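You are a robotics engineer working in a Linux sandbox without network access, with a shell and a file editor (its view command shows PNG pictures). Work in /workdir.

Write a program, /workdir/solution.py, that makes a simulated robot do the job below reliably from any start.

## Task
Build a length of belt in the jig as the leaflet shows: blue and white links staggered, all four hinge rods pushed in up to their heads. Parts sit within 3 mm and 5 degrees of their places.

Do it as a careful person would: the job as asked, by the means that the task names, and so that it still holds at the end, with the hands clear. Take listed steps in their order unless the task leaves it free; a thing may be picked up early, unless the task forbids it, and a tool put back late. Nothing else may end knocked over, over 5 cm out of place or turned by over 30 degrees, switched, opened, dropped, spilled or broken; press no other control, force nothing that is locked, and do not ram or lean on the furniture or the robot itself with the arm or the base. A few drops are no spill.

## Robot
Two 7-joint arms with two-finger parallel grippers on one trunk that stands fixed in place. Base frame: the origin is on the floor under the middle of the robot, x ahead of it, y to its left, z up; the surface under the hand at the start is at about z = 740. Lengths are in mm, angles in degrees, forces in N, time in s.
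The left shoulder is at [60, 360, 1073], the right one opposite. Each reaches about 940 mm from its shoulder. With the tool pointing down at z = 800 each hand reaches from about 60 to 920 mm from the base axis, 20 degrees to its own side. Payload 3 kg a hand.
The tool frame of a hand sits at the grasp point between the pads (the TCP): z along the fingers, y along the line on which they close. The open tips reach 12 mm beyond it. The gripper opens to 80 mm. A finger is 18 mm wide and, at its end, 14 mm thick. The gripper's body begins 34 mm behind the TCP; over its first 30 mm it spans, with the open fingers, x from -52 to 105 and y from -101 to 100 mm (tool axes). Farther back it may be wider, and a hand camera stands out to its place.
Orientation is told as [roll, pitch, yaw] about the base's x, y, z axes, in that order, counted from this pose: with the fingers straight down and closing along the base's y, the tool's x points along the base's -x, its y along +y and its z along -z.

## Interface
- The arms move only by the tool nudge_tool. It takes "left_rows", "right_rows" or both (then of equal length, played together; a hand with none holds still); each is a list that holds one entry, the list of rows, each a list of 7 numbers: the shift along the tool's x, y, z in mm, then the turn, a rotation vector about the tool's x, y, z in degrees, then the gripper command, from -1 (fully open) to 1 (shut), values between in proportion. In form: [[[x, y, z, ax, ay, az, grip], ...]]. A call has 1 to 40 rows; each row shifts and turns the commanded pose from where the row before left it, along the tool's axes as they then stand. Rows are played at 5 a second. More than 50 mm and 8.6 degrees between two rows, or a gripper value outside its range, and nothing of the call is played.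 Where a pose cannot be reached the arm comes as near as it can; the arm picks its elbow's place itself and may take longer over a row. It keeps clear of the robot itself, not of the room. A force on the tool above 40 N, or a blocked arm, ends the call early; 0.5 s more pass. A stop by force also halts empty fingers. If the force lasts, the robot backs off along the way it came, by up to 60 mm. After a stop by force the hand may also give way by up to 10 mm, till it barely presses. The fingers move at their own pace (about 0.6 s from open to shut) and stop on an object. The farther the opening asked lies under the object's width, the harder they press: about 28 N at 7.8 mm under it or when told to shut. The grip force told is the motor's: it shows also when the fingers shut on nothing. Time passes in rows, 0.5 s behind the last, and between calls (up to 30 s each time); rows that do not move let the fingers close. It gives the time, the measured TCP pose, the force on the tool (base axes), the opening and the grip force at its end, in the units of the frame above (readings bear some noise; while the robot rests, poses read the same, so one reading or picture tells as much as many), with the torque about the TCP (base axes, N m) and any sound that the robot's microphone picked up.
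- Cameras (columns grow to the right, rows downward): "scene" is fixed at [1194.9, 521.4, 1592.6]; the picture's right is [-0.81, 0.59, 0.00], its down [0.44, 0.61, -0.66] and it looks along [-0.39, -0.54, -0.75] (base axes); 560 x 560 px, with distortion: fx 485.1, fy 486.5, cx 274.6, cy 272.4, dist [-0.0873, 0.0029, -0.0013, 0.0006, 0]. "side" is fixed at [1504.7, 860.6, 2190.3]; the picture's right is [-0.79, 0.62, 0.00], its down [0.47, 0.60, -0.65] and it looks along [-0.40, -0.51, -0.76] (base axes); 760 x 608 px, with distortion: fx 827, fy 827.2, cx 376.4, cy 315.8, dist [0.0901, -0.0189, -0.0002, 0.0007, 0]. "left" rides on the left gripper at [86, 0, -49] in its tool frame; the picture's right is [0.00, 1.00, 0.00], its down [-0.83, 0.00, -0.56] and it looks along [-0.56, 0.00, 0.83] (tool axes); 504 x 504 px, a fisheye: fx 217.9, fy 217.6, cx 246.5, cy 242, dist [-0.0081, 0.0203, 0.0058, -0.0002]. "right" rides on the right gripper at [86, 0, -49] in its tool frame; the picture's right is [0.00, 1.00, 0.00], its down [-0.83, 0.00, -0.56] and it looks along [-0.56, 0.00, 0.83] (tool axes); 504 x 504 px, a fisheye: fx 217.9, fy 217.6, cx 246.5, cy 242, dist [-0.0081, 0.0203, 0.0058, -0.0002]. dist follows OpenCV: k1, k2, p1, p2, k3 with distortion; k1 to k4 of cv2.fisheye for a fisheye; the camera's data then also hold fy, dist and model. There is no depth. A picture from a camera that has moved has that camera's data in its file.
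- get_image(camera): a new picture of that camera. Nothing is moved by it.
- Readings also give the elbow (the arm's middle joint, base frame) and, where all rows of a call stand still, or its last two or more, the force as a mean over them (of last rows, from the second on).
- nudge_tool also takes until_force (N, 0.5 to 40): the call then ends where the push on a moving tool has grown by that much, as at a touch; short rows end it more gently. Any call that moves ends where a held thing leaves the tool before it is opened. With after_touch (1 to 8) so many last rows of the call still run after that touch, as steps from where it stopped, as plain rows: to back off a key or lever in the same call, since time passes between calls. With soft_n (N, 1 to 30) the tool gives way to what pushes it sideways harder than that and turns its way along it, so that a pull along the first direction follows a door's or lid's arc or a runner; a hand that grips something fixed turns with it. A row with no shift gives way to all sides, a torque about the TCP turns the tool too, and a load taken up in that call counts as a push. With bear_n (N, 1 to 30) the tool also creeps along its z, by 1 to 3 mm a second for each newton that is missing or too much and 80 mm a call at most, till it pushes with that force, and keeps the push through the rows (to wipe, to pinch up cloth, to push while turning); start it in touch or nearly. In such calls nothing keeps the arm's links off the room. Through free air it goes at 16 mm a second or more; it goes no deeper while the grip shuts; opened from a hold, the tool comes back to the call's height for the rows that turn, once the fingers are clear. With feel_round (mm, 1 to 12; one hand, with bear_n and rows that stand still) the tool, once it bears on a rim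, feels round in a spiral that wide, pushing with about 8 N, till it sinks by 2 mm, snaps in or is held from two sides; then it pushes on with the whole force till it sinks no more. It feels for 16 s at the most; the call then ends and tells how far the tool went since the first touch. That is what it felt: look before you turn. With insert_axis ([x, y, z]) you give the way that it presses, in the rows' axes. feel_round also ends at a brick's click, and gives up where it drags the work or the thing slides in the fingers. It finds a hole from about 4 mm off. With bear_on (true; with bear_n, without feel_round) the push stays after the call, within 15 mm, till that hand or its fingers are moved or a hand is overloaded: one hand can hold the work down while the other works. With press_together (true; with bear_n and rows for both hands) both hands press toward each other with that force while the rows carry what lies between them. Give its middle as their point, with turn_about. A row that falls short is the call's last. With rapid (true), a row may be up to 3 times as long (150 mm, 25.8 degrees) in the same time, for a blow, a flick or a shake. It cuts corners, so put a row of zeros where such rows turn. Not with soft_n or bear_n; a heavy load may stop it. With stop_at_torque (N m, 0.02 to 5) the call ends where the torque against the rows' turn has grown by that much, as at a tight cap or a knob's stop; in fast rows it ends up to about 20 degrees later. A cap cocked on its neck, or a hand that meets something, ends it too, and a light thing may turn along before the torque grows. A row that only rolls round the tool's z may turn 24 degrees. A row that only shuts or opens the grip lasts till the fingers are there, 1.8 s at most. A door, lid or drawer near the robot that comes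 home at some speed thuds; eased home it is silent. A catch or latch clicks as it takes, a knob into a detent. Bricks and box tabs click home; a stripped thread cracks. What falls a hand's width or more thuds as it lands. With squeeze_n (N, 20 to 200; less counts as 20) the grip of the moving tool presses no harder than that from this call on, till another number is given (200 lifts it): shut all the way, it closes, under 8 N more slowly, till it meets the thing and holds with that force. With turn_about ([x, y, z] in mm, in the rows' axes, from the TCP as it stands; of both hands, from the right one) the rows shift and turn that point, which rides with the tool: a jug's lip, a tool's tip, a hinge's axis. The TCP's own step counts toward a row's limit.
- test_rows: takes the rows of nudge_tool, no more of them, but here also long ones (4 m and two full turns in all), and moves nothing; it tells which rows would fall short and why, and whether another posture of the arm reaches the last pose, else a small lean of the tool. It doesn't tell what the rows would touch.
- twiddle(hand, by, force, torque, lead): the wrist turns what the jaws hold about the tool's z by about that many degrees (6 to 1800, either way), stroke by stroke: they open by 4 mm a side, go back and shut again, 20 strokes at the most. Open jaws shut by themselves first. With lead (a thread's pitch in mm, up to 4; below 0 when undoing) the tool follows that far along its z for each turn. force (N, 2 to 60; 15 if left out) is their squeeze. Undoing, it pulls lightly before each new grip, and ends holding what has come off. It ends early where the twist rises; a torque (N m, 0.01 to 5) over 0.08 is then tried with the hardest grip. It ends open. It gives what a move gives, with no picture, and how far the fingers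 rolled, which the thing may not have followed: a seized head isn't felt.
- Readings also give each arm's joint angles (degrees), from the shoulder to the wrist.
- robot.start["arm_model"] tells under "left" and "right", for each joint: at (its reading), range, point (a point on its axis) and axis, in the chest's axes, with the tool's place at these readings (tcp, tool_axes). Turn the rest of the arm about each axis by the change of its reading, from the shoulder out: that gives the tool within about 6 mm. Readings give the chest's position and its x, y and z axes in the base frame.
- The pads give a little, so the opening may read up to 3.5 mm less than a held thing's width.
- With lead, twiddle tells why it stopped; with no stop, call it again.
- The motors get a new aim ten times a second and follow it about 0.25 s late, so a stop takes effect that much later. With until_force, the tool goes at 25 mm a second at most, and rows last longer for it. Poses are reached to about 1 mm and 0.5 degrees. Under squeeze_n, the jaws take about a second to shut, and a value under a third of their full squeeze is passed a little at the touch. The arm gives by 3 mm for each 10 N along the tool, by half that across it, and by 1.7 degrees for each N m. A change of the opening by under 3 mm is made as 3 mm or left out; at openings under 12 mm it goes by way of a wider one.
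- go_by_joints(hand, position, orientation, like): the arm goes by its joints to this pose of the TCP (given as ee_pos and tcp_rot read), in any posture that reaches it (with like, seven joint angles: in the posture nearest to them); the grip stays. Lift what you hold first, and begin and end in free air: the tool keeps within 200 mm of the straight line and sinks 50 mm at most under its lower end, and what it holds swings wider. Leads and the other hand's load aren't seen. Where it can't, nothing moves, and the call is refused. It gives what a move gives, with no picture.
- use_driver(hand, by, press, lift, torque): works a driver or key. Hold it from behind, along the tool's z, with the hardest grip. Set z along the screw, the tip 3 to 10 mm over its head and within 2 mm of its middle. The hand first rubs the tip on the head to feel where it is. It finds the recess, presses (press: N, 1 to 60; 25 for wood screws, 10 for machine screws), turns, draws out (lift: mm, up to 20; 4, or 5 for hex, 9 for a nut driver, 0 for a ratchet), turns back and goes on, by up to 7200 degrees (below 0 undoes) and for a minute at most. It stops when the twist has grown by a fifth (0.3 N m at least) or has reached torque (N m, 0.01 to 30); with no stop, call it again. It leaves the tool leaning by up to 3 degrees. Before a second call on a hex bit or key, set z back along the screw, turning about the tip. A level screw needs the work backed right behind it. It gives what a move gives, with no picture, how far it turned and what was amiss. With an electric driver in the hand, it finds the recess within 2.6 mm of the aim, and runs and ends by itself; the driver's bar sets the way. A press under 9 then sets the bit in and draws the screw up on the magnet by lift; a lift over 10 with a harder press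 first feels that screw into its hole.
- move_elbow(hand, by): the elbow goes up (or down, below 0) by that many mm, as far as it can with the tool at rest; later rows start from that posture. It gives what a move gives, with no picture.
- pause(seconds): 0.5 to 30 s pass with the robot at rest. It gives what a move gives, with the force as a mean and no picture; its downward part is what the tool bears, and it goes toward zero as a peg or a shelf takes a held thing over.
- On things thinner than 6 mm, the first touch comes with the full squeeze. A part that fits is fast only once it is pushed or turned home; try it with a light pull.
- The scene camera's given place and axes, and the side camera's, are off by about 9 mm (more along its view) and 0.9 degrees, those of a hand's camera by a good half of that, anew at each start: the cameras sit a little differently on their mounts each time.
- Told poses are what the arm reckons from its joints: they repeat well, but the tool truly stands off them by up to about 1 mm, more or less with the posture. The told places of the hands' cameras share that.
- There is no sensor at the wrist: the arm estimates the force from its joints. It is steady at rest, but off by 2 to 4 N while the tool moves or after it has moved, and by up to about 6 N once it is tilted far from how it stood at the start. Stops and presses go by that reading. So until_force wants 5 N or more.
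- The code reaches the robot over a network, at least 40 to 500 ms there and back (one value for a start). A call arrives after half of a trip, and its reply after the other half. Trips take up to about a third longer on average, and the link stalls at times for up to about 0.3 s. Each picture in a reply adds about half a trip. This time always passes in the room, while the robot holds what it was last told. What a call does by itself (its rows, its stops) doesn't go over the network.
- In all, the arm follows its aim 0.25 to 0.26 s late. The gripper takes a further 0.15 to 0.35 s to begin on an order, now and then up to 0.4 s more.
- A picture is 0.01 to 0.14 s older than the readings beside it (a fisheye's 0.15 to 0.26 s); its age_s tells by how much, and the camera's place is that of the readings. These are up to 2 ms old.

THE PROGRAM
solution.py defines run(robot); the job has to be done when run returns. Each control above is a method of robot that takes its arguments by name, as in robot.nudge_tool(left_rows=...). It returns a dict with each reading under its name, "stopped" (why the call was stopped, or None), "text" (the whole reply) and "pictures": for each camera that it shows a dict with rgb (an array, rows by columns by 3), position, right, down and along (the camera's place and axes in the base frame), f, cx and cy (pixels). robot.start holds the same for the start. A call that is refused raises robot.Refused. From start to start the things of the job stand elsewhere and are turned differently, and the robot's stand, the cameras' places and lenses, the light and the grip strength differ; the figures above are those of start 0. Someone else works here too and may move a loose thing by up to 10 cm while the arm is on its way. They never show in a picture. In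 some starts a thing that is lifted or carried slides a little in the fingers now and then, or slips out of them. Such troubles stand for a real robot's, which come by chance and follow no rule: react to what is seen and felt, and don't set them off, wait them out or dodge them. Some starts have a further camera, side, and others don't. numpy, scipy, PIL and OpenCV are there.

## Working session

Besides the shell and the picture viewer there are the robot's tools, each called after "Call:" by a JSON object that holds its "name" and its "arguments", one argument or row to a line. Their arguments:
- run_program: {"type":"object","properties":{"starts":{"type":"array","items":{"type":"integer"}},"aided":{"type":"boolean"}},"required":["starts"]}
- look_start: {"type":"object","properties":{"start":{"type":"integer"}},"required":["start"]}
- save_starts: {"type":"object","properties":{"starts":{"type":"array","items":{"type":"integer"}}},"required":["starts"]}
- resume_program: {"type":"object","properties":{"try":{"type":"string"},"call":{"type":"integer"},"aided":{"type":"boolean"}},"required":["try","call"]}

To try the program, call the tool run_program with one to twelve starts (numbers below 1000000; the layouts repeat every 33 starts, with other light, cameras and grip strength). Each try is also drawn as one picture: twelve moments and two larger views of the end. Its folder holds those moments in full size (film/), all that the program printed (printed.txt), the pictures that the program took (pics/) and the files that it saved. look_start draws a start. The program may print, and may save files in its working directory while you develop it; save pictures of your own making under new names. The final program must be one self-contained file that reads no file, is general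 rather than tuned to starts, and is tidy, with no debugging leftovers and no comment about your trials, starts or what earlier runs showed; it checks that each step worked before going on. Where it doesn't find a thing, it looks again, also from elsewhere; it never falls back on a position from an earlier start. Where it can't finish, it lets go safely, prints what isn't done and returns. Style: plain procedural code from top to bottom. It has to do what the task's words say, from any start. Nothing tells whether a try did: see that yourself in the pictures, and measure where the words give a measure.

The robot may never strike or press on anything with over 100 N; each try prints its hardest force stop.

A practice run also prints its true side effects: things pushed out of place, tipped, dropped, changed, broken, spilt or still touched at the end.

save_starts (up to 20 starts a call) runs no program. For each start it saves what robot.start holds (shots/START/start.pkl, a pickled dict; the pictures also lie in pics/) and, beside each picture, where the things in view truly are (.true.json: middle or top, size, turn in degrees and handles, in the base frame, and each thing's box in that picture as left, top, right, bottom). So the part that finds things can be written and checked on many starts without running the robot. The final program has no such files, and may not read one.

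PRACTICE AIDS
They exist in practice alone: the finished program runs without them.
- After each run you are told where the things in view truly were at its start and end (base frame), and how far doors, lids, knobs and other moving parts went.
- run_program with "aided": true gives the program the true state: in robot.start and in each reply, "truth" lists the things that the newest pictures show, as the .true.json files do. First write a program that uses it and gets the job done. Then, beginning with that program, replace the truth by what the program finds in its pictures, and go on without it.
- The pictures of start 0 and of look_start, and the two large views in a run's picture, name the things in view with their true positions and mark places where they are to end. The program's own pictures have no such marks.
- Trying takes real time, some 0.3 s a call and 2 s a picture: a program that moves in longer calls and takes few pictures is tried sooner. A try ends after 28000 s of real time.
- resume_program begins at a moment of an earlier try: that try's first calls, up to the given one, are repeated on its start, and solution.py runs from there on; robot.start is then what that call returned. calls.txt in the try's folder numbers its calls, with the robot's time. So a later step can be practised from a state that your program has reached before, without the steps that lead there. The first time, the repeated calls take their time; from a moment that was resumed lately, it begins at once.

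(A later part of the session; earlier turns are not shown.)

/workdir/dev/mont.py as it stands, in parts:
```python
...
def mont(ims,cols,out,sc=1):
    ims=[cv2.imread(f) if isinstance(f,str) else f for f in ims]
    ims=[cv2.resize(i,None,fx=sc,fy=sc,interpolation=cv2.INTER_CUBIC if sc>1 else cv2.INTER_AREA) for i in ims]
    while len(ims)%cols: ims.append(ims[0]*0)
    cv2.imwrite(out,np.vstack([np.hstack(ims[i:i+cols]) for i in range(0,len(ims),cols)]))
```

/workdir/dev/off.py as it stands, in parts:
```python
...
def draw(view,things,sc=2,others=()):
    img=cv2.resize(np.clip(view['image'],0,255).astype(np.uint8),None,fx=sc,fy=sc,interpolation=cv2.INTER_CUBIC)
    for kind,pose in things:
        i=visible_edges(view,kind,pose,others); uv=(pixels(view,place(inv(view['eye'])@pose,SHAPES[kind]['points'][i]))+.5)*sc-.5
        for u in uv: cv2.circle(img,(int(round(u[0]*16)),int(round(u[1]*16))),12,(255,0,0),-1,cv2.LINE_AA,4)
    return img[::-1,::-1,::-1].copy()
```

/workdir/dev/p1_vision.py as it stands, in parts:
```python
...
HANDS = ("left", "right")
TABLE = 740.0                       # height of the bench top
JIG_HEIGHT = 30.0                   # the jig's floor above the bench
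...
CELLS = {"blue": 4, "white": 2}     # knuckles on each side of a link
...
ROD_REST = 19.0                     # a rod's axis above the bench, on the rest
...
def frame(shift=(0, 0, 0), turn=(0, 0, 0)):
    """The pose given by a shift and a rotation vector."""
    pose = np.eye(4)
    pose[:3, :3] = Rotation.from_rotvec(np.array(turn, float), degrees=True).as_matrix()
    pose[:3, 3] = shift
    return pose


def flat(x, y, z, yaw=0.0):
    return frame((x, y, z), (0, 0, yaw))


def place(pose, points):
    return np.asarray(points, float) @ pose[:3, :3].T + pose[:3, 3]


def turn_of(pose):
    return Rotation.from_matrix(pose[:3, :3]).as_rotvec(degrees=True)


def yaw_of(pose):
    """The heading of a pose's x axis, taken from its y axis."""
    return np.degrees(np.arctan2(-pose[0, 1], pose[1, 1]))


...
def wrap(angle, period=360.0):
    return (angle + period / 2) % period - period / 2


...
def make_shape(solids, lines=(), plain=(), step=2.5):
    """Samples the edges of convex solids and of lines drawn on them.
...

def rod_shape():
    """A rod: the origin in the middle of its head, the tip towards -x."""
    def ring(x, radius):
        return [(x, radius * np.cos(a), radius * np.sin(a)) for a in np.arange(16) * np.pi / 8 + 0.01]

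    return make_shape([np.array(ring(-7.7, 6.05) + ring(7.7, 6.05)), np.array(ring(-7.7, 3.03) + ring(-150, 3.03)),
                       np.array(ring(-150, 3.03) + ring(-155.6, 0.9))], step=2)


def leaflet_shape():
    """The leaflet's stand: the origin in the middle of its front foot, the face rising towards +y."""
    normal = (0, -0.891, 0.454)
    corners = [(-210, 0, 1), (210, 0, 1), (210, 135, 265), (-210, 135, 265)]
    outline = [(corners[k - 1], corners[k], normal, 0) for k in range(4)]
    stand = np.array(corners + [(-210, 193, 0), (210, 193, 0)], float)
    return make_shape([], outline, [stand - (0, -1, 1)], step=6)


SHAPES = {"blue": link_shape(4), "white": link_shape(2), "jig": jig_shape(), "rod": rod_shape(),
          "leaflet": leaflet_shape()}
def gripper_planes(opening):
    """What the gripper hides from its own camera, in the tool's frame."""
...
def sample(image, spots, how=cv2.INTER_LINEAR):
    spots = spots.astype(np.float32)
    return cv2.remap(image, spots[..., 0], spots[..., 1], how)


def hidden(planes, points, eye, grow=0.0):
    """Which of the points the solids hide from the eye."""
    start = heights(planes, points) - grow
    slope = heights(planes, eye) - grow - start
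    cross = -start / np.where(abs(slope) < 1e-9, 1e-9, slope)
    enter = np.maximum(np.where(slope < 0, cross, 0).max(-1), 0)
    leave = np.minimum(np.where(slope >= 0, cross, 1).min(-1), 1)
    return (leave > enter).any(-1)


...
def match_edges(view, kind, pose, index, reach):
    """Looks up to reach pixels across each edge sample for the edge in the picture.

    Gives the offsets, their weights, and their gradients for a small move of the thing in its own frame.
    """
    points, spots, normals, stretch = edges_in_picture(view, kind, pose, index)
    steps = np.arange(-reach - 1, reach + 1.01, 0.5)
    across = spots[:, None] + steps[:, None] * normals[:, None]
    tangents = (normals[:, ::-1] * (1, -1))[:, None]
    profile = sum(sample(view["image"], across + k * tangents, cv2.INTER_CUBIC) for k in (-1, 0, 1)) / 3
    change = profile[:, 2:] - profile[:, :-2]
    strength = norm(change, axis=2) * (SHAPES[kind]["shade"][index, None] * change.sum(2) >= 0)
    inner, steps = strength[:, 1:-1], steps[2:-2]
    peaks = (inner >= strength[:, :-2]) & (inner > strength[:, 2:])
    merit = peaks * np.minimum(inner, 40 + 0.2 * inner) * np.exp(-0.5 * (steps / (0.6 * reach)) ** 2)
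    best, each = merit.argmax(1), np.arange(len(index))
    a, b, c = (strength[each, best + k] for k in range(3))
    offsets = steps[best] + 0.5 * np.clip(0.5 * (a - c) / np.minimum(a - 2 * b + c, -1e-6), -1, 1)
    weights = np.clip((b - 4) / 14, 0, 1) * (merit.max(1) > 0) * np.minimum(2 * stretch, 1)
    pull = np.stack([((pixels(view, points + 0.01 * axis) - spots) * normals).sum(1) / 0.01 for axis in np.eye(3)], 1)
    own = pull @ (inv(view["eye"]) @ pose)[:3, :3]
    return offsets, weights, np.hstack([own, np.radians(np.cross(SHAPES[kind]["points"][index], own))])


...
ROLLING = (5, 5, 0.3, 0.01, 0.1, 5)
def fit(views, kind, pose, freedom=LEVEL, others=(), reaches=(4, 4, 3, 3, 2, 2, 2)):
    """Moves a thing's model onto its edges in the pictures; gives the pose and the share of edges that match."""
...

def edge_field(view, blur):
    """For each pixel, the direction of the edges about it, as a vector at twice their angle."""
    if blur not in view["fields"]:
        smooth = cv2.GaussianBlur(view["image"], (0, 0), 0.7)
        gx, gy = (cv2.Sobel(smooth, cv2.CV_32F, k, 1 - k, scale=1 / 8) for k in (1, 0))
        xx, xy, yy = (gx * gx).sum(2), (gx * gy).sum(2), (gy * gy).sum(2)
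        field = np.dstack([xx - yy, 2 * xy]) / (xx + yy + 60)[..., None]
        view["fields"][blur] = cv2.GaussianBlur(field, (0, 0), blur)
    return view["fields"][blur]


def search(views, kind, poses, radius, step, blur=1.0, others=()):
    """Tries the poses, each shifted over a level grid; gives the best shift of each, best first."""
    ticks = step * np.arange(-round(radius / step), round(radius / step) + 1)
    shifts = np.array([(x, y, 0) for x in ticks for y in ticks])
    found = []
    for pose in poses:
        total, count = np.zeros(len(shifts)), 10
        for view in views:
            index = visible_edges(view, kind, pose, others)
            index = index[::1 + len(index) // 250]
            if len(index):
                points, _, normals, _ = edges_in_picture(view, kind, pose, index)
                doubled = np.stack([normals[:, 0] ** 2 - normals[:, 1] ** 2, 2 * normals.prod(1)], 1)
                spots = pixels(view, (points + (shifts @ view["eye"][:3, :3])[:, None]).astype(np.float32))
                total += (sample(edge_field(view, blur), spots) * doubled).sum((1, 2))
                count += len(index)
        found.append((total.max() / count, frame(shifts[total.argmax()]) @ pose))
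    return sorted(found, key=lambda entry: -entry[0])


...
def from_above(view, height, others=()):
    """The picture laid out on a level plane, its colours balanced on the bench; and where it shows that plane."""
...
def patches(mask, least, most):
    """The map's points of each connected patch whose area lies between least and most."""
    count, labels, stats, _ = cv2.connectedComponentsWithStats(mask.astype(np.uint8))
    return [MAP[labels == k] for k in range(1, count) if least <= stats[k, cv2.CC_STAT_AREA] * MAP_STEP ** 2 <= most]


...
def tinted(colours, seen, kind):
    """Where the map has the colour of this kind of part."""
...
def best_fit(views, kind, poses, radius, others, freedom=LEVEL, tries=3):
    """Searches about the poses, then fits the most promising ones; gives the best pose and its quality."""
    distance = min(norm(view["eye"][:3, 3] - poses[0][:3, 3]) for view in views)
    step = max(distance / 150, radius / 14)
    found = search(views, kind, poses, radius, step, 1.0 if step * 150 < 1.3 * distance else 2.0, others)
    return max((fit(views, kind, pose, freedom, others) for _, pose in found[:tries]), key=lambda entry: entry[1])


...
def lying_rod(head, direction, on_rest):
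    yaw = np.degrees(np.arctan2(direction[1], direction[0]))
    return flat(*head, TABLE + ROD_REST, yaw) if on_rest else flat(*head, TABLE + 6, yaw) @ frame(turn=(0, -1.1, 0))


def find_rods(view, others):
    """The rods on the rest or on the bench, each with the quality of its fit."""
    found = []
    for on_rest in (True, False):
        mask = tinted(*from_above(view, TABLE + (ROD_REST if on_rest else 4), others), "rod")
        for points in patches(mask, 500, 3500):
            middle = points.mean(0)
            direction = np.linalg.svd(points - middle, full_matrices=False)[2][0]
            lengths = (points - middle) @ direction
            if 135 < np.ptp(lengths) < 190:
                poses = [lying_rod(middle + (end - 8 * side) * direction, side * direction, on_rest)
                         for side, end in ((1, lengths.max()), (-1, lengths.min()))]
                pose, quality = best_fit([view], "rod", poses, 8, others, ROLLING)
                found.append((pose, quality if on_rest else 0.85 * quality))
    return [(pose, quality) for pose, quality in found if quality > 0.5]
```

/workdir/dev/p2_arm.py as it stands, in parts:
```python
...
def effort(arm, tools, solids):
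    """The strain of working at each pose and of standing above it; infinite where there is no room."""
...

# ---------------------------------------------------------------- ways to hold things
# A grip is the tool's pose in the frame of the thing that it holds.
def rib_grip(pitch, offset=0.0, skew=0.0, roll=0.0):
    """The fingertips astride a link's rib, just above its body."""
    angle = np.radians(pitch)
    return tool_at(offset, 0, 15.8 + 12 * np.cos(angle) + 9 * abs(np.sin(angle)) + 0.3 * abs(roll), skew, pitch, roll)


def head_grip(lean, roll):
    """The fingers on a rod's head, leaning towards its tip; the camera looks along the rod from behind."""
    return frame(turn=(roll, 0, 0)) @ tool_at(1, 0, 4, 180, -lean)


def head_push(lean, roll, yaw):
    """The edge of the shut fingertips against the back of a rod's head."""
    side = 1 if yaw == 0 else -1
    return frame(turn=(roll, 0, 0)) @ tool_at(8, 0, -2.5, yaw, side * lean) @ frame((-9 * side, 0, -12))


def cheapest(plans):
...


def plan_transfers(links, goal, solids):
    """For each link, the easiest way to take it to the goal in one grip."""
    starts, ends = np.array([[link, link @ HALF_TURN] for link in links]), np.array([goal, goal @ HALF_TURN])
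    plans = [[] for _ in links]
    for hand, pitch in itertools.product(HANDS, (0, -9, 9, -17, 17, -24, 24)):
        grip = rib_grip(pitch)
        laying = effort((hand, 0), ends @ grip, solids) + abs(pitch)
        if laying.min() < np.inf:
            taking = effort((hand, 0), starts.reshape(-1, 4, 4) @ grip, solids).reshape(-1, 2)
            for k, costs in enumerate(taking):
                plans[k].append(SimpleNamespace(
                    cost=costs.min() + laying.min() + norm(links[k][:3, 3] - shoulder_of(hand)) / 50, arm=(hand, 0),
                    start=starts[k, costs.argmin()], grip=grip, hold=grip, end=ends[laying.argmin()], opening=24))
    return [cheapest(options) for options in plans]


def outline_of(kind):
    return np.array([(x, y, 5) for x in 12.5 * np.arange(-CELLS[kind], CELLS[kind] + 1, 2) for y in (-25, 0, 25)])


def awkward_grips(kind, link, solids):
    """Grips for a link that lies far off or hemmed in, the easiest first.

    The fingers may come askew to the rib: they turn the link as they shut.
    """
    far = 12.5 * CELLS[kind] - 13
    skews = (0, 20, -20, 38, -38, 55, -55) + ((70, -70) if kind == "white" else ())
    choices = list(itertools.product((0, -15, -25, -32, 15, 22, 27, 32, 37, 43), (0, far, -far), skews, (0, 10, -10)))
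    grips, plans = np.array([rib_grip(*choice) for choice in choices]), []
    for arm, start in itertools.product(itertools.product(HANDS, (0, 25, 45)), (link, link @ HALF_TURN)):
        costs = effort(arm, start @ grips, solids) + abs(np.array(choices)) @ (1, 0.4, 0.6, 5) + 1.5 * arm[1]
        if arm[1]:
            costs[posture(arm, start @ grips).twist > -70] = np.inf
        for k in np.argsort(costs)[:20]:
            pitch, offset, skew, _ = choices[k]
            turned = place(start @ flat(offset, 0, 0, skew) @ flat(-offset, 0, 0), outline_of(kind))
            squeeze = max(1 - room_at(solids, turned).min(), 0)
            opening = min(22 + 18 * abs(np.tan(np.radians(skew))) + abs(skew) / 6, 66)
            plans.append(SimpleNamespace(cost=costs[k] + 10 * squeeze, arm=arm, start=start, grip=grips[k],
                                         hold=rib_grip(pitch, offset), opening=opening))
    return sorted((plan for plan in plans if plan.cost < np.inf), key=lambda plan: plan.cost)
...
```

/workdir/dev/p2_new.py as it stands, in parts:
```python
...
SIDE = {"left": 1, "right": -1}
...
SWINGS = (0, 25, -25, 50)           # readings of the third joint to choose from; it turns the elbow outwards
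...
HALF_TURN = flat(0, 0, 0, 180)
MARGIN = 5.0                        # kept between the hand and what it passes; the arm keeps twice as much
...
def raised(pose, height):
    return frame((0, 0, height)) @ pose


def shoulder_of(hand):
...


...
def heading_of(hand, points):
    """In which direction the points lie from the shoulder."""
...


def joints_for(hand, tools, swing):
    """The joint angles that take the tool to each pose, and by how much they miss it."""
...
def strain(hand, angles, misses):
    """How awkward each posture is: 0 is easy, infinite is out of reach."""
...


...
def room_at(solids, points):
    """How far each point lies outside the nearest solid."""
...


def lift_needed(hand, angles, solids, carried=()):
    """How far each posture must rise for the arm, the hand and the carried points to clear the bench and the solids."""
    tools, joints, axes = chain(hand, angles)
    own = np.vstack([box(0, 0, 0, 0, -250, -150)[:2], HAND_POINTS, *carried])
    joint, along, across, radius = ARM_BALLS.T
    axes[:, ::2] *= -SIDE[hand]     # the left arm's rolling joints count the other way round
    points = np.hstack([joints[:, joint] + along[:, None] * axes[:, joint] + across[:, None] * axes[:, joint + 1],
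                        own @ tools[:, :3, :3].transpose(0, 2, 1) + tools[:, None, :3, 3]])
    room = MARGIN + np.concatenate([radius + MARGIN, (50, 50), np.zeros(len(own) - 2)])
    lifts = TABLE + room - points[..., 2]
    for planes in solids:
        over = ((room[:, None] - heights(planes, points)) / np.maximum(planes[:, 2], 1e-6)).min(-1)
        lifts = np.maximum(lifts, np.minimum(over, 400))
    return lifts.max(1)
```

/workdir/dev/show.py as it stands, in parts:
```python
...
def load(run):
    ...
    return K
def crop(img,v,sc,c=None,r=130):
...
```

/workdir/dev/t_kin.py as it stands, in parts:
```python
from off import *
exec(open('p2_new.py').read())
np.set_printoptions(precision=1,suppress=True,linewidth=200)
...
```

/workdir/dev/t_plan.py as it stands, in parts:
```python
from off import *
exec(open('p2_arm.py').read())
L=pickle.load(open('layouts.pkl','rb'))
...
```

View /workdir/v/s.png

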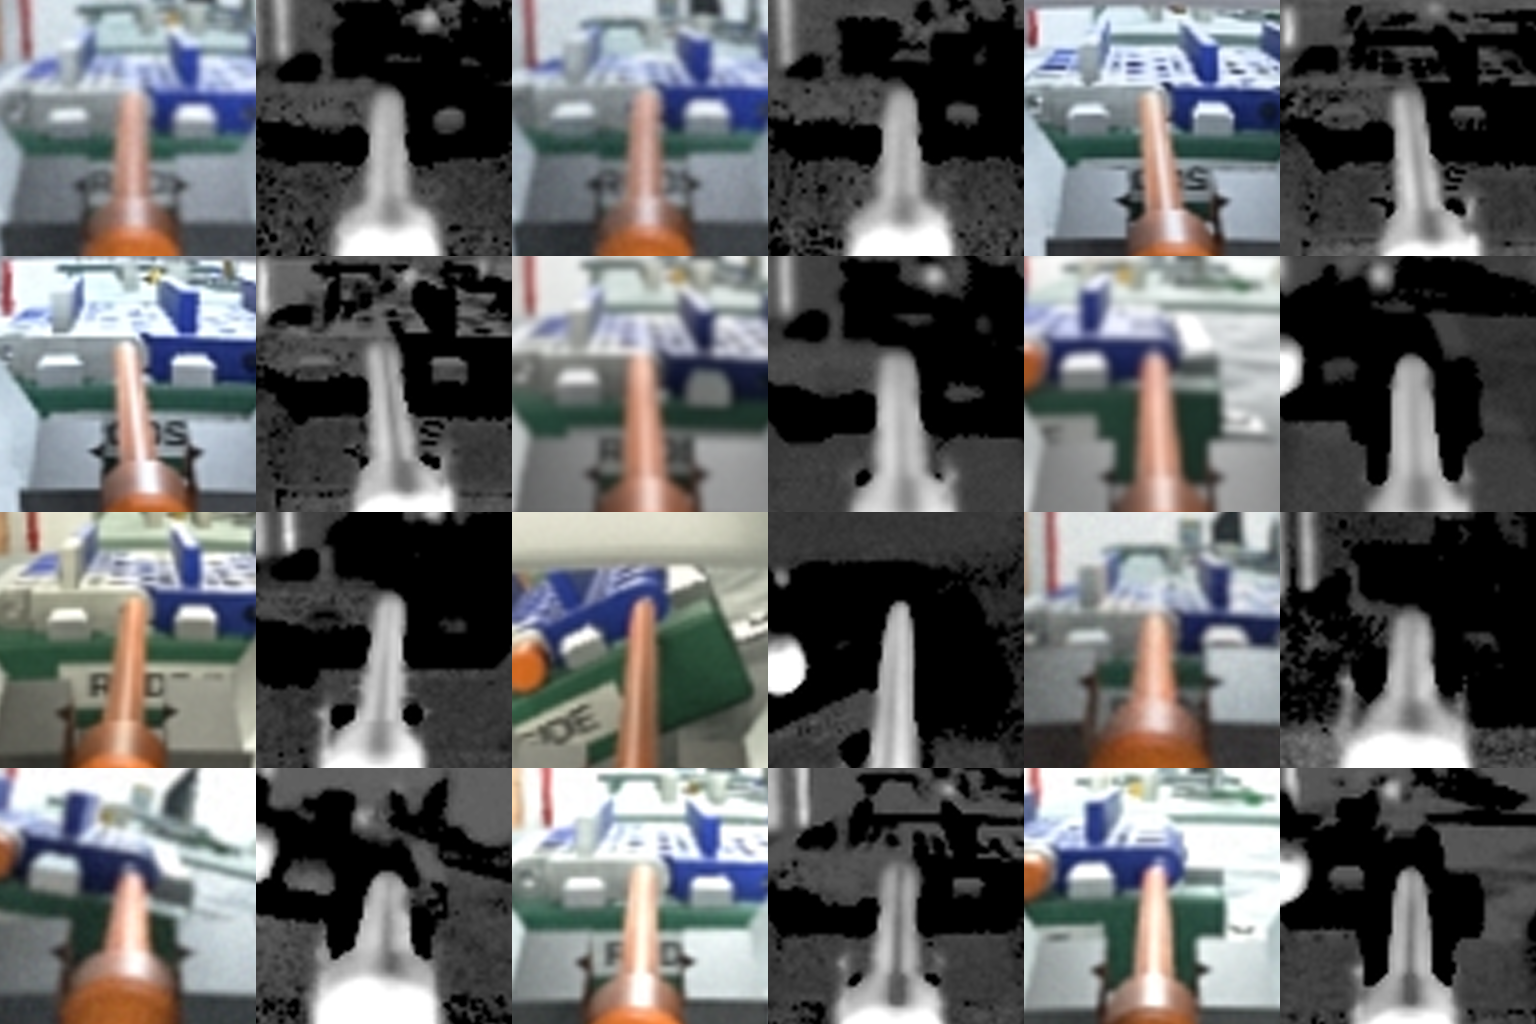

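```bash
cd /workdir/dev; python3 - <<'E'
s=open('p1_vision.py').read()
old=s[s.index('def rod_shape():'):s.index('def leaflet_shape():')]
new='''def rod_shape():
    """A rod: the origin in the middle of its head, the tip towards -x."""
    def turned(*rings):
        angles = np.arange(28) * np.pi / 14 + 0.01
        return np.array([(x, radius * np.cos(a), radius * np.sin(a)) for x, radius in rings for a in angles])

    return make_shape([turned((-7.7, 6.05), (7.7, 6.05)), turned((-7, 3.03), (-150, 3.03), (-155.6, 0.9))], step=4)


'''
s=s.replace(old,new)
s=s.replace('''def hidden(planes,''','''def layer(view, kind):
    """The picture in which a thing's edges are sought: for a rod, one that shows only what is orange."""
    if kind != "rod":
        return view["image"]
    if "orange" not in view:
        red, green, _ = view["image"].transpose(2, 0, 1)
        balance = np.median((red / (green + 1))[green > 50])
        view["orange"] = np.dstack([np.maximum(red - balance * green, 0)] * 3).astype(np.float32)
    return view["orange"]


def hidden(planes,''')
s=s.replace('sum(sample(view["image"], across','sum(sample(layer(view, kind), across')
old=s[s.index('def edge_field('):s.index('def search(')]
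new='''def edge_field(view, kind, blur):
    """For each pixel, the direction of the edges about it, as a vector at twice their angle."""
    if (kind, blur) not in view["fields"]:
        smooth = cv2.GaussianBlur(layer(view, kind), (0, 0), 0.7)
        gx, gy = (cv2.Sobel(smooth, cv2.CV_32F, k, 1 - k, scale=1 / 8) for k in (1, 0))
        xx, xy, yy = (gx * gx).sum(2), (gx * gy).sum(2), (gy * gy).sum(2)
        field = np.dstack([xx - yy, 2 * xy]) / (xx + yy + 60)[..., None]
        view["fields"][kind, blur] = cv2.GaussianBlur(field, (0, 0), blur)
    return view["fields"][kind, blur]


'''
s=s.replace(old,new).replace('edge_field(view, blur), spots','edge_field(view, kind, blur), spots')
open('p1_vision.py','w').write(s)
E
cat > t_rod.py <<'E'
from show import *
np.set_printoptions(precision=1,suppress=True,linewidth=200)
DOWN = np.diag([-1.0, 1, -1, 1])
def tool_at(x, y, z, yaw, pitch=0.0, roll=0.0): return flat(x, y, z, yaw) @ frame(turn=(roll, 0, 0)) @ frame(turn=(0, pitch, 0)) @ DOWN
print(len(SHAPES['rod']['points']))
ims=[]
for run in ('010_start67','010_start68','010_start41','010_start36','009_start0','009_start6'):
    K=load(run); ns=[i for i,v in enumerate(K) if v['marks'] and v['marks'][0][0]=='rod' and v['marks'][0][1][2,3]>770]
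    for i in ns[:3]+ns[9:]:
        v=K[i]; old=v['marks'][0][1]; t=time.time()
        pose=old
        poses=[pose@frame((0,0,dz),(0,tip,0)) for dz in (-8,-4,0,4) for tip in np.arange(-8,8.1,1)]
        p,q=best_fit([v],'rod',poses,9,(),(3,1,3,0.01,3,0.7),8)
        g=inv(v['tool'])@p
        hinge=inv(v['jig'])@p
        print(run[4:],i,'head in tool',g[:3,3],'tip in tool',place(g,(-156,0,0)),'tip vs old',(place(inv(old)@p,(-156,0,0))-(-156,0,0)),round(q,2),round(time.time()-t,1))
        if i in (ns[0],ns[-1]): ims.append(crop(draw(v,[('rod',p)],4),v,4,place(p,(-40,0,0)),40))
mont(ims,6,'/workdir/v/s.png',.8)
E
python3 t_rod.py
```

```text
1260
start67 45 head in tool [-0.1 -0.2  4.9] tip in tool [-151.3   -0.5   43.4] tip vs old [-0.4  1.   2.2] 0.67 0.3
start67 46 head in tool [ 0.3 -0.1  4.7] tip in tool [-150.9   -0.3   43.1] tip vs old [-1.   0.9  2.7] 0.76 0.3
start67 47 head in tool [ 0.6 -0.2  4.3] tip in tool [-150.5   -0.2   43.2] tip vs old [-0.5  0.8  2.5] 0.65 0.3
start68 45 head in tool [-0.3  0.1  4.2] tip in tool [-151.3    0.4   43.1] tip vs old [-2.2 -0.3  1.6] 0.69 0.2
start68 46 head in tool [-3.1 -0.   6. ] tip in tool [-154.5    0.1   43.7] tip vs old [-6.4 -0.7  3.6] 0.82 0.5
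start68 47 head in tool [-2.6  0.   5.7] tip in tool [-153.9   -0.2   43.7] tip vs old [-5.8 -0.5  3.3] 0.81 0.3
start41 43 head in tool [ 1.6 -0.   3.2] tip in tool [-149.9   -0.4   40.5] tip vs old [ 1.1 -0.  -0.5] 0.78 0.4
start41 44 head in tool [1.  0.  3.6] tip in tool [-150.5   -0.3   40.6] tip vs old [ 0.1 -0.2 -0.6] 0.67 0.3
start41 45 head in tool [2.  0.  2.8] tip in tool [-149.5   -0.4   40. ] tip vs old [ 1.3  0.  -0.2] 0.77 0.3
start41 59 head in tool [ 6.2  0.2 -1.2] tip in tool [-144.7    0.4   38.6] tip vs old [ 6.2  0.1 -1.3] 0.54 0.3
start41 60 head in tool [-1.7 -0.1  4.8] tip in tool [-153.3    0.5   41.6] tip vs old [-2.7 -0.2 -1.7] 0.62 0.3
start41 61 head in tool [ 5.7  0.2 -0.9] tip in tool [-145.3    0.1   38.2] tip vs old [ 5.9  0.3 -0.2] 0.56 0.3
start36 46 head in tool [0.3 0.2 4.5] tip in tool [-150.8   -0.7   43.1] tip vs old [-0.8  0.6  3.7] 0.81 0.3
start36 47 head in tool [-0.   0.2  4.6] tip in tool [-151.1   -0.7   43.3] tip vs old [-0.1  0.1  0.5] 0.81 0.3
start36 48 head in tool [0.1 0.2 4.6] tip in tool [-151.    -0.5   43.4] tip vs old [ 0.  -0.   0.4] 0.81 0.3
start36 61 head in tool [0.4 0.3 3.2] tip in tool [-154.1    1.6   24.7] tip vs old [ 1.6 -0.5  0.7] 0.91 0.3
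start36 62 head in tool [1.8 0.2 2.2] tip in tool [-152.6    1.2   24.3] tip vs old [ 2.6 -0.4  0.8] 0.92 0.3
start36 63 head in tool [0.3 0.3 3.2] tip in tool [-154.2    0.8   24.5] tip vs old [0.9 0.1 0.8] 0.93 0.3
start0 48 head in tool [0.2 0.  4.5] tip in tool [-151.1    0.5   42.5] tip vs old [-1.4  0.3  0.1] 0.57 0.3
start0 49 head in tool [0.3 0.1 4.3] tip in tool [-150.9    1.1   42.9] tip vs old [-1.5 -0.5 -0. ] 0.44 0.4
start0 50 head in tool [-2.4 -0.1  5.9] tip in tool [-153.8    0.2   43.9] tip vs old [-4.6  0.4 -0.2] 0.57 0.3
start0 63 head in tool [-3.9  0.1  3.6] tip in tool [-156.4   -0.8   36.5] tip vs old [-3.1  0.5  2.8] 0.47 0.3
start0 64 head in tool [-2.4 -0.3  2.8] tip in tool [-153.7   -0.6   41. ] tip vs old [-2.3  0.5 -1.4] 0.42 0.3
start0 65 head in tool [ 6.   0.  -2.9] tip in tool [-144.6   -0.6   37.6] tip vs old [ 7.3  0.3 -0.3] 0.44 0.3
start6 43 head in tool [ 1.3 -0.1  4.1] tip in tool [-150.1    0.3   41.7] tip vs old [-2.3  0.1  0.7] 0.74 0.3
start6 44 head in tool [-0.2  0.1  5.1] tip in tool [-151.6    0.2   42.7] tip vs old [-4.5  0.3  0.2] 0.77 0.4
start6 45 head in tool [1.4 0.  4.1] tip in tool [-149.9    0.3   42. ] tip vs old [-2.8  0.2  0.4] 0.74 0.3
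start6 58 head in tool [-4.6  0.1  6.5] tip in tool [-156.6    1.5   41.5] tip vs old [-5.9  0.1 -0.5] 0.66 0.3
start6 59 head in tool [-0.7 -0.1  3.9] tip in tool [-152.2    1.3   41. ] tip vs old [-1.6  0.  -0.3] 0.74 0.3
start6 60 head in tool [-4.4  0.1  6.3] tip in tool [-156.2    1.    42.1] tip vs old [-5.7  0.3 -0.4] 0.77 0.3
```

View /workdir/v/s.png

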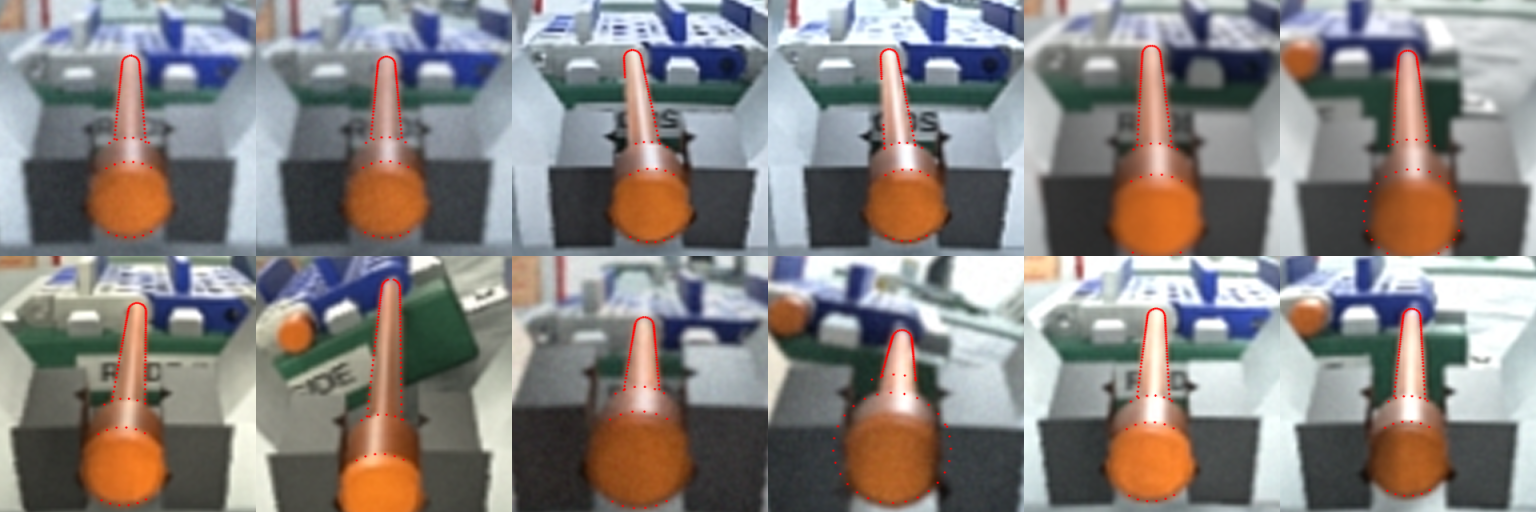

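```bash
cd /workdir/dev; python3 - <<'E'
s=open('t_rod.py').read()
s=s.replace("pose=old\n","""v['gripper']=gripper_planes(18); pose=v['tool']@inv(tool_at(1,0,4,180,-np.degrees(np.arcsin((inv(v['tool'])@old)[2,0]*-1))))
        pose=pose@frame((0,0,0),(0,1.2,0))
        p0,q0=fit([v],'rod',pose,(3,1,2,0.01,2,0.7))
""").replace("round(q,2),round(time.time()-t,1))","round(q,2),'| local',(inv(v['tool'])@p0)[:3,3],(place(inv(p)@p0,(-156,0,0))-(-156,0,0))[1:],round(q0,2))").replace("'tip vs old',(place(inv(old)@p,(-156,0,0))-(-156,0,0)),","").replace("'head in tool',","").replace("'tip in tool',","").replace("ns[:3]+ns[9:]","ns[:2]+ns[9:11]")
open('t_rod.py','w').write(s)
E
python3 t_rod.py
```

```text
1260
start67 45 [ 0.4 -0.2  4.6] [-150.8   -0.5   43.2] 0.64 | local [-0.1 -0.2  4.9] [ 0.  -0.1] 0.63
start67 46 [ 0.8 -0.1  4.3] [-150.3   -0.4   42.9] 0.75 | local [ 0.2 -0.1  4.7] [-0.1 -0.1] 0.75
start68 45 [0.  0.2 4. ] [-151.     0.3   42.9] 0.73 | local [-0.   0.2  4. ] [-0. -0.] 0.72
start68 46 [-0.5  0.2  4.2] [-151.7    0.2   42.6] 0.77 | local [-0.7  0.1  4.3] [-0. -0.] 0.75
start41 43 [ 1.1 -0.   3.5] [-150.4   -0.4   40.6] 0.79 | local [ 1.1 -0.   3.6] [-0.  0.] 0.77
start41 44 [2.1 0.1 2.9] [-149.4   -0.3   40.2] 0.68 | local [0.6 0.  4. ] [ 0.  -0.2] 0.64
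start41 59 [-1.8 -0.   4.9] [-153.4    0.6   41.8] 0.56 | local [0.1 0.1 3.5] [0.  0.3] 0.54
start41 60 [-1.8 -0.   4.9] [-153.4    0.5   41.7] 0.6 | local [0.1 0.2 3.6] [0.  0.2] 0.57
start36 46 [0.2 0.2 4.6] [-151.    -0.7   43.2] 0.82 | local [-0.1  0.2  4.8] [-0. -0.] 0.82
start36 47 [0.1 0.2 4.6] [-151.1   -0.7   43.3] 0.81 | local [-0.2  0.2  4.8] [-0. -0.] 0.81
start36 61 [0.  0.3 3.5] [-154.5    1.5   24.9] 0.87 | local [0.2 0.3 3.4] [0. 0.] 0.89
start36 62 [-0.4  0.3  3.7] [-154.9    1.2   25. ] 0.88 | local [-0.2  0.3  3.5] [-0.  0.] 0.86
start0 48 [ 0.7 -0.   4.3] [-150.5    0.5   42.4] 0.62 | local [-0.5  0.1  4.8] [ 0.  -0.1] 0.57
start0 49 [0.1 0.2 4.4] [-151.1    0.7   43. ] 0.49 | local [-0.4  0.2  4.7] [-0.4  0. ] 0.49
start0 63 [-4.4  0.3  4. ] [-155.8    0.1   41.8] 0.47 | local [-3.3 -0.1  4.1] [0.  0.1] 0.37
start0 64 [-5.   0.3  4.3] [-156.4   -0.7   41.9] 0.49 | local [-0.1 -0.2  4.8] [0.1 0.5] 0.29
start6 43 [ 1.5 -0.   4. ] [-149.9    0.2   41.6] 0.77 | local [1.  0.  4.3] [ 0. -0.] 0.76
start6 44 [1.5 0.  4. ] [-149.7    0.2   42. ] 0.78 | local [1.1 0.  4.3] [-0. -0.] 0.76
start6 58 [-4.   0.1  6. ] [-156.     1.4   41.3] 0.72 | local [-4.   0.1  6. ] [0. 0.] 0.71
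start6 59 [-5.8  0.1  7.5] [-157.8    1.3   42.9] 0.77 | local [-1.4  0.1  4.4] [0.1 0.6] 0.71
```

```bash
cd /workdir/dev; cp p3_robot.py p3_old.py; cp p4_task.py p4_old.py; python3 - <<'E'
new=open('p2_new.py').read(); old=open('p2_old.py').read()
new=new.replace('def lift_needed(hand, angles, solids, carried=()):','def lift_needed(hand, angles, solids, carried=(), spare=MARGIN):')
new=new.replace('np.concatenate([radius + MARGIN,','np.concatenate([radius + spare,')
grips=old[old.index('# ---------------------------------------------------------------- ways to hold things'):old.index('def head_grip(')]
push=old[old.index('def head_push('):old.index('def plan_transfers(')]
s=new+'''def effort(hand, tools, solids, swings=SWINGS):
    """The strain of working at each pose and of standing above it; infinite where there is no room."""
    tools = np.array(tools)
    best = np.full(len(tools), np.inf)
    near = norm(tools[:, :3, 3] - 207 * tools[:, :3, 2] - shoulder_of(hand), axis=1) < 808
    for swing in swings:
        todo = np.flatnonzero(near & (best > 0.4 * abs(swing)))
        if len(todo):
            angles, misses = joints_for(hand, tools[todo], swing)
            cost = np.maximum(strain(hand, angles, misses), strain(hand, *joints_for(hand, raised(tools[todo], 45), swing)))
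            better = cost < best[todo]
            todo, angles, cost = todo[better], angles[better], cost[better]
        if len(todo):
            lifts = lift_needed(hand, angles, solids)
            cost += np.clip(lift_needed(hand, angles, solids[:2], spare=35), 0, 30)
            best[todo] = np.minimum(best[todo], cost + np.where(lifts > 2.5, np.inf, 2 * np.maximum(lifts + 3, 0)))
    return best


def station(hand, tool, angles):
    """A tool's pose as its place, its yaw wound the way the wrist is, its lean, and the elbow's swing."""
    wound = heading_of(hand, tool[:3, 3]) + SIDE[hand] * angles[6]
    yaw = wound + wrap(yaw_of(tool) - wound)
    return np.array([*tool[:3, 3], yaw, *turn_of(flat(0, 0, 0, -yaw) @ tool @ DOWN), angles[2]])


def poses_between(stations):
    """Poses in small steps from station to station, and the swing at each."""
    line = [stations[:1]]
    for a, b in zip(stations, stations[1:]):
        count = max(norm(b[:3] - a[:3]) / 24, (abs(b[3] - a[3]) + norm(b[4:] - a[4:])) / 8, 1)
        line.append(np.linspace(a, b, 1 + int(np.ceil(count)))[1:])
    line = np.vstack(line)
    yaws, leans = (Rotation.from_rotvec(turns, degrees=True) for turns in (line[:, 3:4] * (0, 0, 1), line[:, 4:7]))
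    poses = np.tile(np.eye(4), (len(line), 1, 1))
    poses[:, :3, :3], poses[:, :3, 3] = (yaws * leans).as_matrix(), line[:, :3]
    return poses @ DOWN, line[:, 7]


def route(hand, a, b, solids, carried):
    """The poses and joint angles of a way that rises just enough over what is low and goes round what is tall."""
    spots = [(x, SIDE[hand] * y, min(a[2], b[2])) for x in range(400, 801, 80) for y in range(-100, 501, 100)]
    ways = [[a, b]] + [[a, np.r_[spot, a[3:]], np.r_[spot, b[3:]], b] for spot in [a[:3], b[:3]] + spots]
    ways += [[a, np.r_[spot, (a[3:] + b[3:]) / 2], b] for spot in spots]
    best = (np.inf, None, None)
    for stations in sorted(ways, key=lambda way: norm(np.diff(way, axis=0)[:, :3], axis=1).sum()):
        poses, swings = poses_between(np.array(stations))
        if 4 * len(poses) >= best[0]:
            continue
        steps = np.maximum(abs(np.arange(len(poses)) - np.arange(len(poses))[:, None]) - 1, 0)
        for repeat in range(5):
            angles, misses = joints_for(hand, poses, swings)
            lifts = lift_needed(hand, angles, solids, carried)
            if lifts.max() < 1 or repeat == 4:
                break
            poses[:, 2, 3] += np.maximum((lifts - 14 * steps).max(1), 0)
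        extra = max(poses[:, 2, 3].max() - max(a[2], b[2], TABLE + 110), 0)
        faults = (misses > 3).sum() + 5 * (lifts > 3).sum() + 5 * (abs(np.diff(angles, axis=0)).max(1) > 30).sum()
        best = min(best, (4 * len(poses) + 2 * extra + 100 * faults, poses, angles), key=lambda entry: entry[0])
        if not extra and not faults:
            break
    return best[1:]


'''+grips+'''def head_grip(lean, roll, height):
    """The fingers on a rod's head, leaning towards its tip; the camera looks along the rod from behind."""
    return frame(turn=(roll, 0, 0)) @ tool_at(1, 0, height, 180, -lean)


'''+push+'''def plan_transfers(links, goal, solids):
    """For each link, the easiest way to take it to the goal in one grip."""
    starts, ends = np.array([[link, link @ HALF_TURN] for link in links]), np.array([goal, goal @ HALF_TURN])
    plans = [[] for _ in links]
    for hand, pitch in itertools.product(HANDS, (0, -9, 9, -17, 17, -24, 24)):
        grip = rib_grip(pitch)
        laying = effort(hand, ends @ grip, solids) + abs(pitch)
        if laying.min() < np.inf:
            taking = effort(hand, starts.reshape(-1, 4, 4) @ grip, solids).reshape(-1, 2)
            for k, costs in enumerate(taking):
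                plans[k].append(SimpleNamespace(
                    cost=costs.min() + laying.min() + norm(links[k][:3, 3] - shoulder_of(hand)) / 50, hand=hand,
                    start=starts[k, costs.argmin()], grip=grip, hold=grip, end=ends[laying.argmin()], opening=24))
    return [cheapest(options) for options in plans]


def outline_of(kind):
    return np.array([(x, y, 5) for x in 12.5 * np.arange(-CELLS[kind], CELLS[kind] + 1, 2) for y in (-25, 0, 25)])


def awkward_grips(kind, link, solids):
    """Grips for a link that lies far off or hemmed in, the easiest first.

    The fingers may come askew to the rib: they turn the link as they shut.
    """
    far = 12.5 * CELLS[kind] - 13
    skews = (0, 20, -20, 38, -38, 55, -55) + ((70, -70) if kind == "white" else ())
    choices = list(itertools.product((0, -15, -25, -32, 15, 22, 27, 32, 37, 43), (0, far, -far), skews, (0, 10, -10)))
    grips, plans = np.array([rib_grip(*choice) for choice in choices]), []
    for hand, start in itertools.product(HANDS, (link, link @ HALF_TURN)):
        costs = effort(hand, start @ grips, solids) + abs(np.array(choices)) @ (1, 0.4, 0.6, 5)
        for k in np.argsort(costs)[:30]:
            pitch, offset, skew, _ = choices[k]
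            turned = place(start @ flat(offset, 0, 0, skew) @ flat(-offset, 0, 0), outline_of(kind))
            squeeze = max(1 - room_at(solids, turned).min(), 0) if skew else 0
            opening = min(22 + 18 * abs(np.tan(np.radians(skew))) + abs(skew) / 6, 66)
            plans.append(SimpleNamespace(cost=costs[k] + 10 * squeeze, hand=hand, start=start, grip=grips[k],
                                         hold=rib_grip(pitch, offset), opening=opening))
    return sorted((plan for plan in plans if plan.cost < np.inf), key=lambda plan: plan.cost)


def free_spots(kind, link, goal, jig, solids):
    """Poses on the bench where a link may be set down, each with the cost of going on from there to the goal."""
    spots = place(jig, [(x, y, -JIG_HEIGHT) for x in range(-420, 421, 28) for y in range(-196, 197, 28)])
    spots = spots[np.min([norm(spots - shoulder_of(hand), axis=1) for hand in HANDS], 0) < 850]
    ends = np.array([flat(*spot, yaw) for spot in spots for yaw in range(0, 180, 45)])
    room = room_at(solids, outline_of(kind) @ ends[:, :3, :3].transpose(0, 2, 1) + ends[:, None, :3, 3]).min(1)
    costs = norm(ends[:, :3, 3] - link[:3, 3], axis=1) / 12 + np.maximum(30 - room, 0)
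    free = np.flatnonzero(room > 14)
    free = free[np.argsort(costs[free])[:750:3]]
    costs = costs[free] + [min(plan.cost, 200) for plan in plan_transfers(ends[free], goal, solids)]
    return np.concatenate([ends[free], ends[free] @ HALF_TURN]), np.tile(costs, 2)


def best_spot(hand, tool, hold, spots, solids):
    """Of the free spots, the best for a hand that stands at this pose with this hold, and its cost."""
    ends, costs = spots
    turns = np.array([joints_for(hand, tools, 0)[0][:, 6] for tools in (ends @ hold, np.array([tool] * len(ends)))])
    costs = costs + effort(hand, ends @ hold, solids) + abs(turns[0] - turns[1]) / 8
    return ends[costs.argmin()], costs.min()


def plan_fetch(kind, link, goal, jig, solids):
    """A way to set a link down on a free spot from which it can be taken to the goal."""
    plans = awkward_grips(kind, link, solids)[:12]
    spots = plans and free_spots(kind, link, goal, jig, solids)
    for plan in plans:
        plan.end, onward = best_spot(plan.hand, plan.start @ plan.grip, plan.hold, spots, solids)
        plan.cost += onward
    return cheapest(plans)


def plan_rod(rod, hinge, solids):
    """The easiest way to take a rod by its head and to bring it in along the hinge line."""
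    plans, rolls = [], np.array([0, 6, -6, 12, -12, 18, -18, 24, -24])
    on_rest = abs(rod[2, 3] - TABLE - ROD_REST) < 5
    for hand, lean in itertools.product(HANDS, (14, 20, 8, 26)):
        grips = np.array([head_grip(lean, roll, 4 if on_rest else 8.5) for roll in rolls])
        taking = effort(hand, rod @ grips[:5], solids) + abs(rolls[:5]) * (1 if on_rest else 5)
        threading = abs(rolls) + np.max([effort(hand, hinge @ flat(x, 0, 0) @ grips, solids) for x in (20, 90, 170)], 0)
        plans.append(SimpleNamespace(
            cost=taking.min() + threading.min() + abs(lean - 14) + norm(rod[:3, 3] - shoulder_of(hand)) / 50,
            hand=hand, start=rod, grip=grips[taking.argmin()], hold=grips[taking.argmin()],
            roll=rolls[threading.argmin()], opening=21))
    return cheapest(plans)


def plan_push(hinge, gap, solids, used):
    """The easiest way to push a rod home, with the hand that was used last if that will do."""
    choices = list(itertools.product((5, 14, 22, 30), (0, 6, -6, 12, -12, 18, -18, 24, -24), (180, 0)))
    grips, plans = np.array([head_push(*choice) for choice in choices]), []
    for hand in HANDS:
        costs = np.max([effort(hand, hinge @ flat(x, 0, 0) @ grips, solids) for x in (-3, gap + 12)], 0)
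        costs += abs(np.array(choices)) @ (0.5, 1, -0.1) + 30 * (hand != used)
        plans.append(SimpleNamespace(cost=costs.min(), hand=hand, grip=grips[costs.argmin()]))
    return cheapest(plans)
'''
open('p2_arm.py','w').write(s)

s=open('p1_vision.py').read()
old=s[s.index('def find_rods('):]
s=s.replace(old,'''def find_rods(view, others):
    """The rods on the rest or on the bench, each with the quality of its fit."""
    found, eye = [], view["eye"][:3, 3]
    for points in patches(tinted(*from_above(view, TABLE + ROD_REST, others), "rod"), 500, 3500):
        middle = points.mean(0)
        direction = np.linalg.svd(points - middle, full_matrices=False)[2][0]
        lengths = (points - middle) @ direction
        if 125 < np.ptp(lengths) < 190:
            fits = []
            for on_rest, (side, end) in itertools.product((True, False), ((1, lengths.max()), (-1, lengths.min()))):
                scale = 1 if on_rest else (eye[2] - TABLE - 5) / (eye[2] - TABLE - ROD_REST)
                head = eye[:2] + scale * (middle + (end - 8 * side) * direction - eye[:2])
                pose, quality = best_fit([view], "rod", [lying_rod(head, side * direction, on_rest)], 8, others, ROLLING)
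                fits.append((pose, quality if on_rest else 0.95 * quality))
            found.append(max(fits, key=lambda entry: entry[1]))
    return [(pose, quality) for pose, quality in found if quality > 0.5]
''')
open('p1_vision.py','w').write(s)
E
cat t_plan.py
```

```text
from off import *
exec(open('p2_arm.py').read())
L=pickle.load(open('layouts.pkl','rb'))
def scene(s):
    T=truth(s); jig,leaf=L[s]; jig=flat(*jig[:2,3],770,yaw_of(jig))
    t=[t for t in T if 'leaflet' in t['name']]
    if t:
        t=t[0]; yaw=t['yaw']+(180 if abs(wrap(t['yaw']-yaw_of(jig)))>90 else 0); leaf=flat(*t['centre'][:2],740,yaw)@flat(0,-96.5,0)
    links=[('blue' if 'long' in t['name'] else 'white',flat(*t['centre'][:2],740,t['yaw'])) for t in T if 'link' in t['name']]
    rods=[('rod',flat(*t['centre'],t['yaw'])@flat(74,0,0)) for t in T if t['name']=='hinge rod']
    return jig,leaf,links,rods
def ang(g): return round(-np.degrees(np.arctan2(g[:2,2]@g[:2,0]/norm(g[:2,0])*-1,-g[2,2])))
if __name__=='__main__':
  for s in map(int,sys.argv[1:]) if sys.argv[1:] else range(33):
    t0=time.time(); jig,leaf,links,rods=scene(s); fixed=[('jig',jig),('leaflet',leaf)]+rods+[('rest',p) for k,p in rods]; out=[]
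    def fetch(i,goal):
        kind=links[i][0]; f=plan_fetch(kind,links[i][1],goal,jig,solids_of(fixed+links[:i]+links[i+1:]))
        if f.cost==np.inf: return 'FAIL'+str(np.round(links[i][1][:2,3]))
        links[i]=(kind,f.end)
        return f'F[{f.cost:.0f} {kind[0]}{f.arm[0][0]}{f.arm[1]} p{ang(f.grip)} o{f.grip[0,3]:.0f} s{yaw_of(f.grip):.0f} r{np.degrees(f.grip[2,1]):.0f} d{norm(f.end[:3,3]-f.start[:3,3]):.0f}]'
    for i,(k,p) in enumerate(links):
        if plan_transfers([p],p,solids_of(fixed+links))[0].cost>140: out.append(fetch(i,jig))
    for kind,x,y in LINK_PLACES:
        goal=jig@flat(x,y,0); sol=solids_of(fixed+links); I=[i for i,(k,p) in enumerate(links) if k==kind]
        p,i=min(zip(plan_transfers([links[i][1] for i in I],goal,sol),I),key=lambda e:e[0].cost); txt=''
        if p.cost>plan_transfers([goal],goal,sol)[0].cost+50:
            txt=fetch(i,goal); p=plan_transfers([links[i][1]],goal,solids_of(fixed+links))[0]
        out.append(txt+((f'{p.arm[0][0]}{ang(p.grip)}:{p.cost:.0f}' if p.cost>35 or txt else '.') if p.cost<np.inf else 'X'))
        links.pop(i); fixed.append((kind,goal))
    out.append('|')
    for y in HINGES:
        hinge=jig@flat(ROD_HOME,y,7); sol=solids_of(fixed)
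        ps=[plan_rod(p,hinge,sol) for k,p in rods]; i=int(np.argmin([p.cost for p in ps])); p=ps[i]; rods.pop(i)
        q=plan_push(hinge,sol,p.arm[0]); out.append(f'{p.arm[0][0]}{ang(p.grip)}r{p.roll}:{p.cost:.0f}/{q.arm[0][0]}{q.cost:.0f}' if p.cost>25 or q.cost>0 else '.')
    print(s,' '.join(out),f'{time.time()-t0:.0f}s')
```

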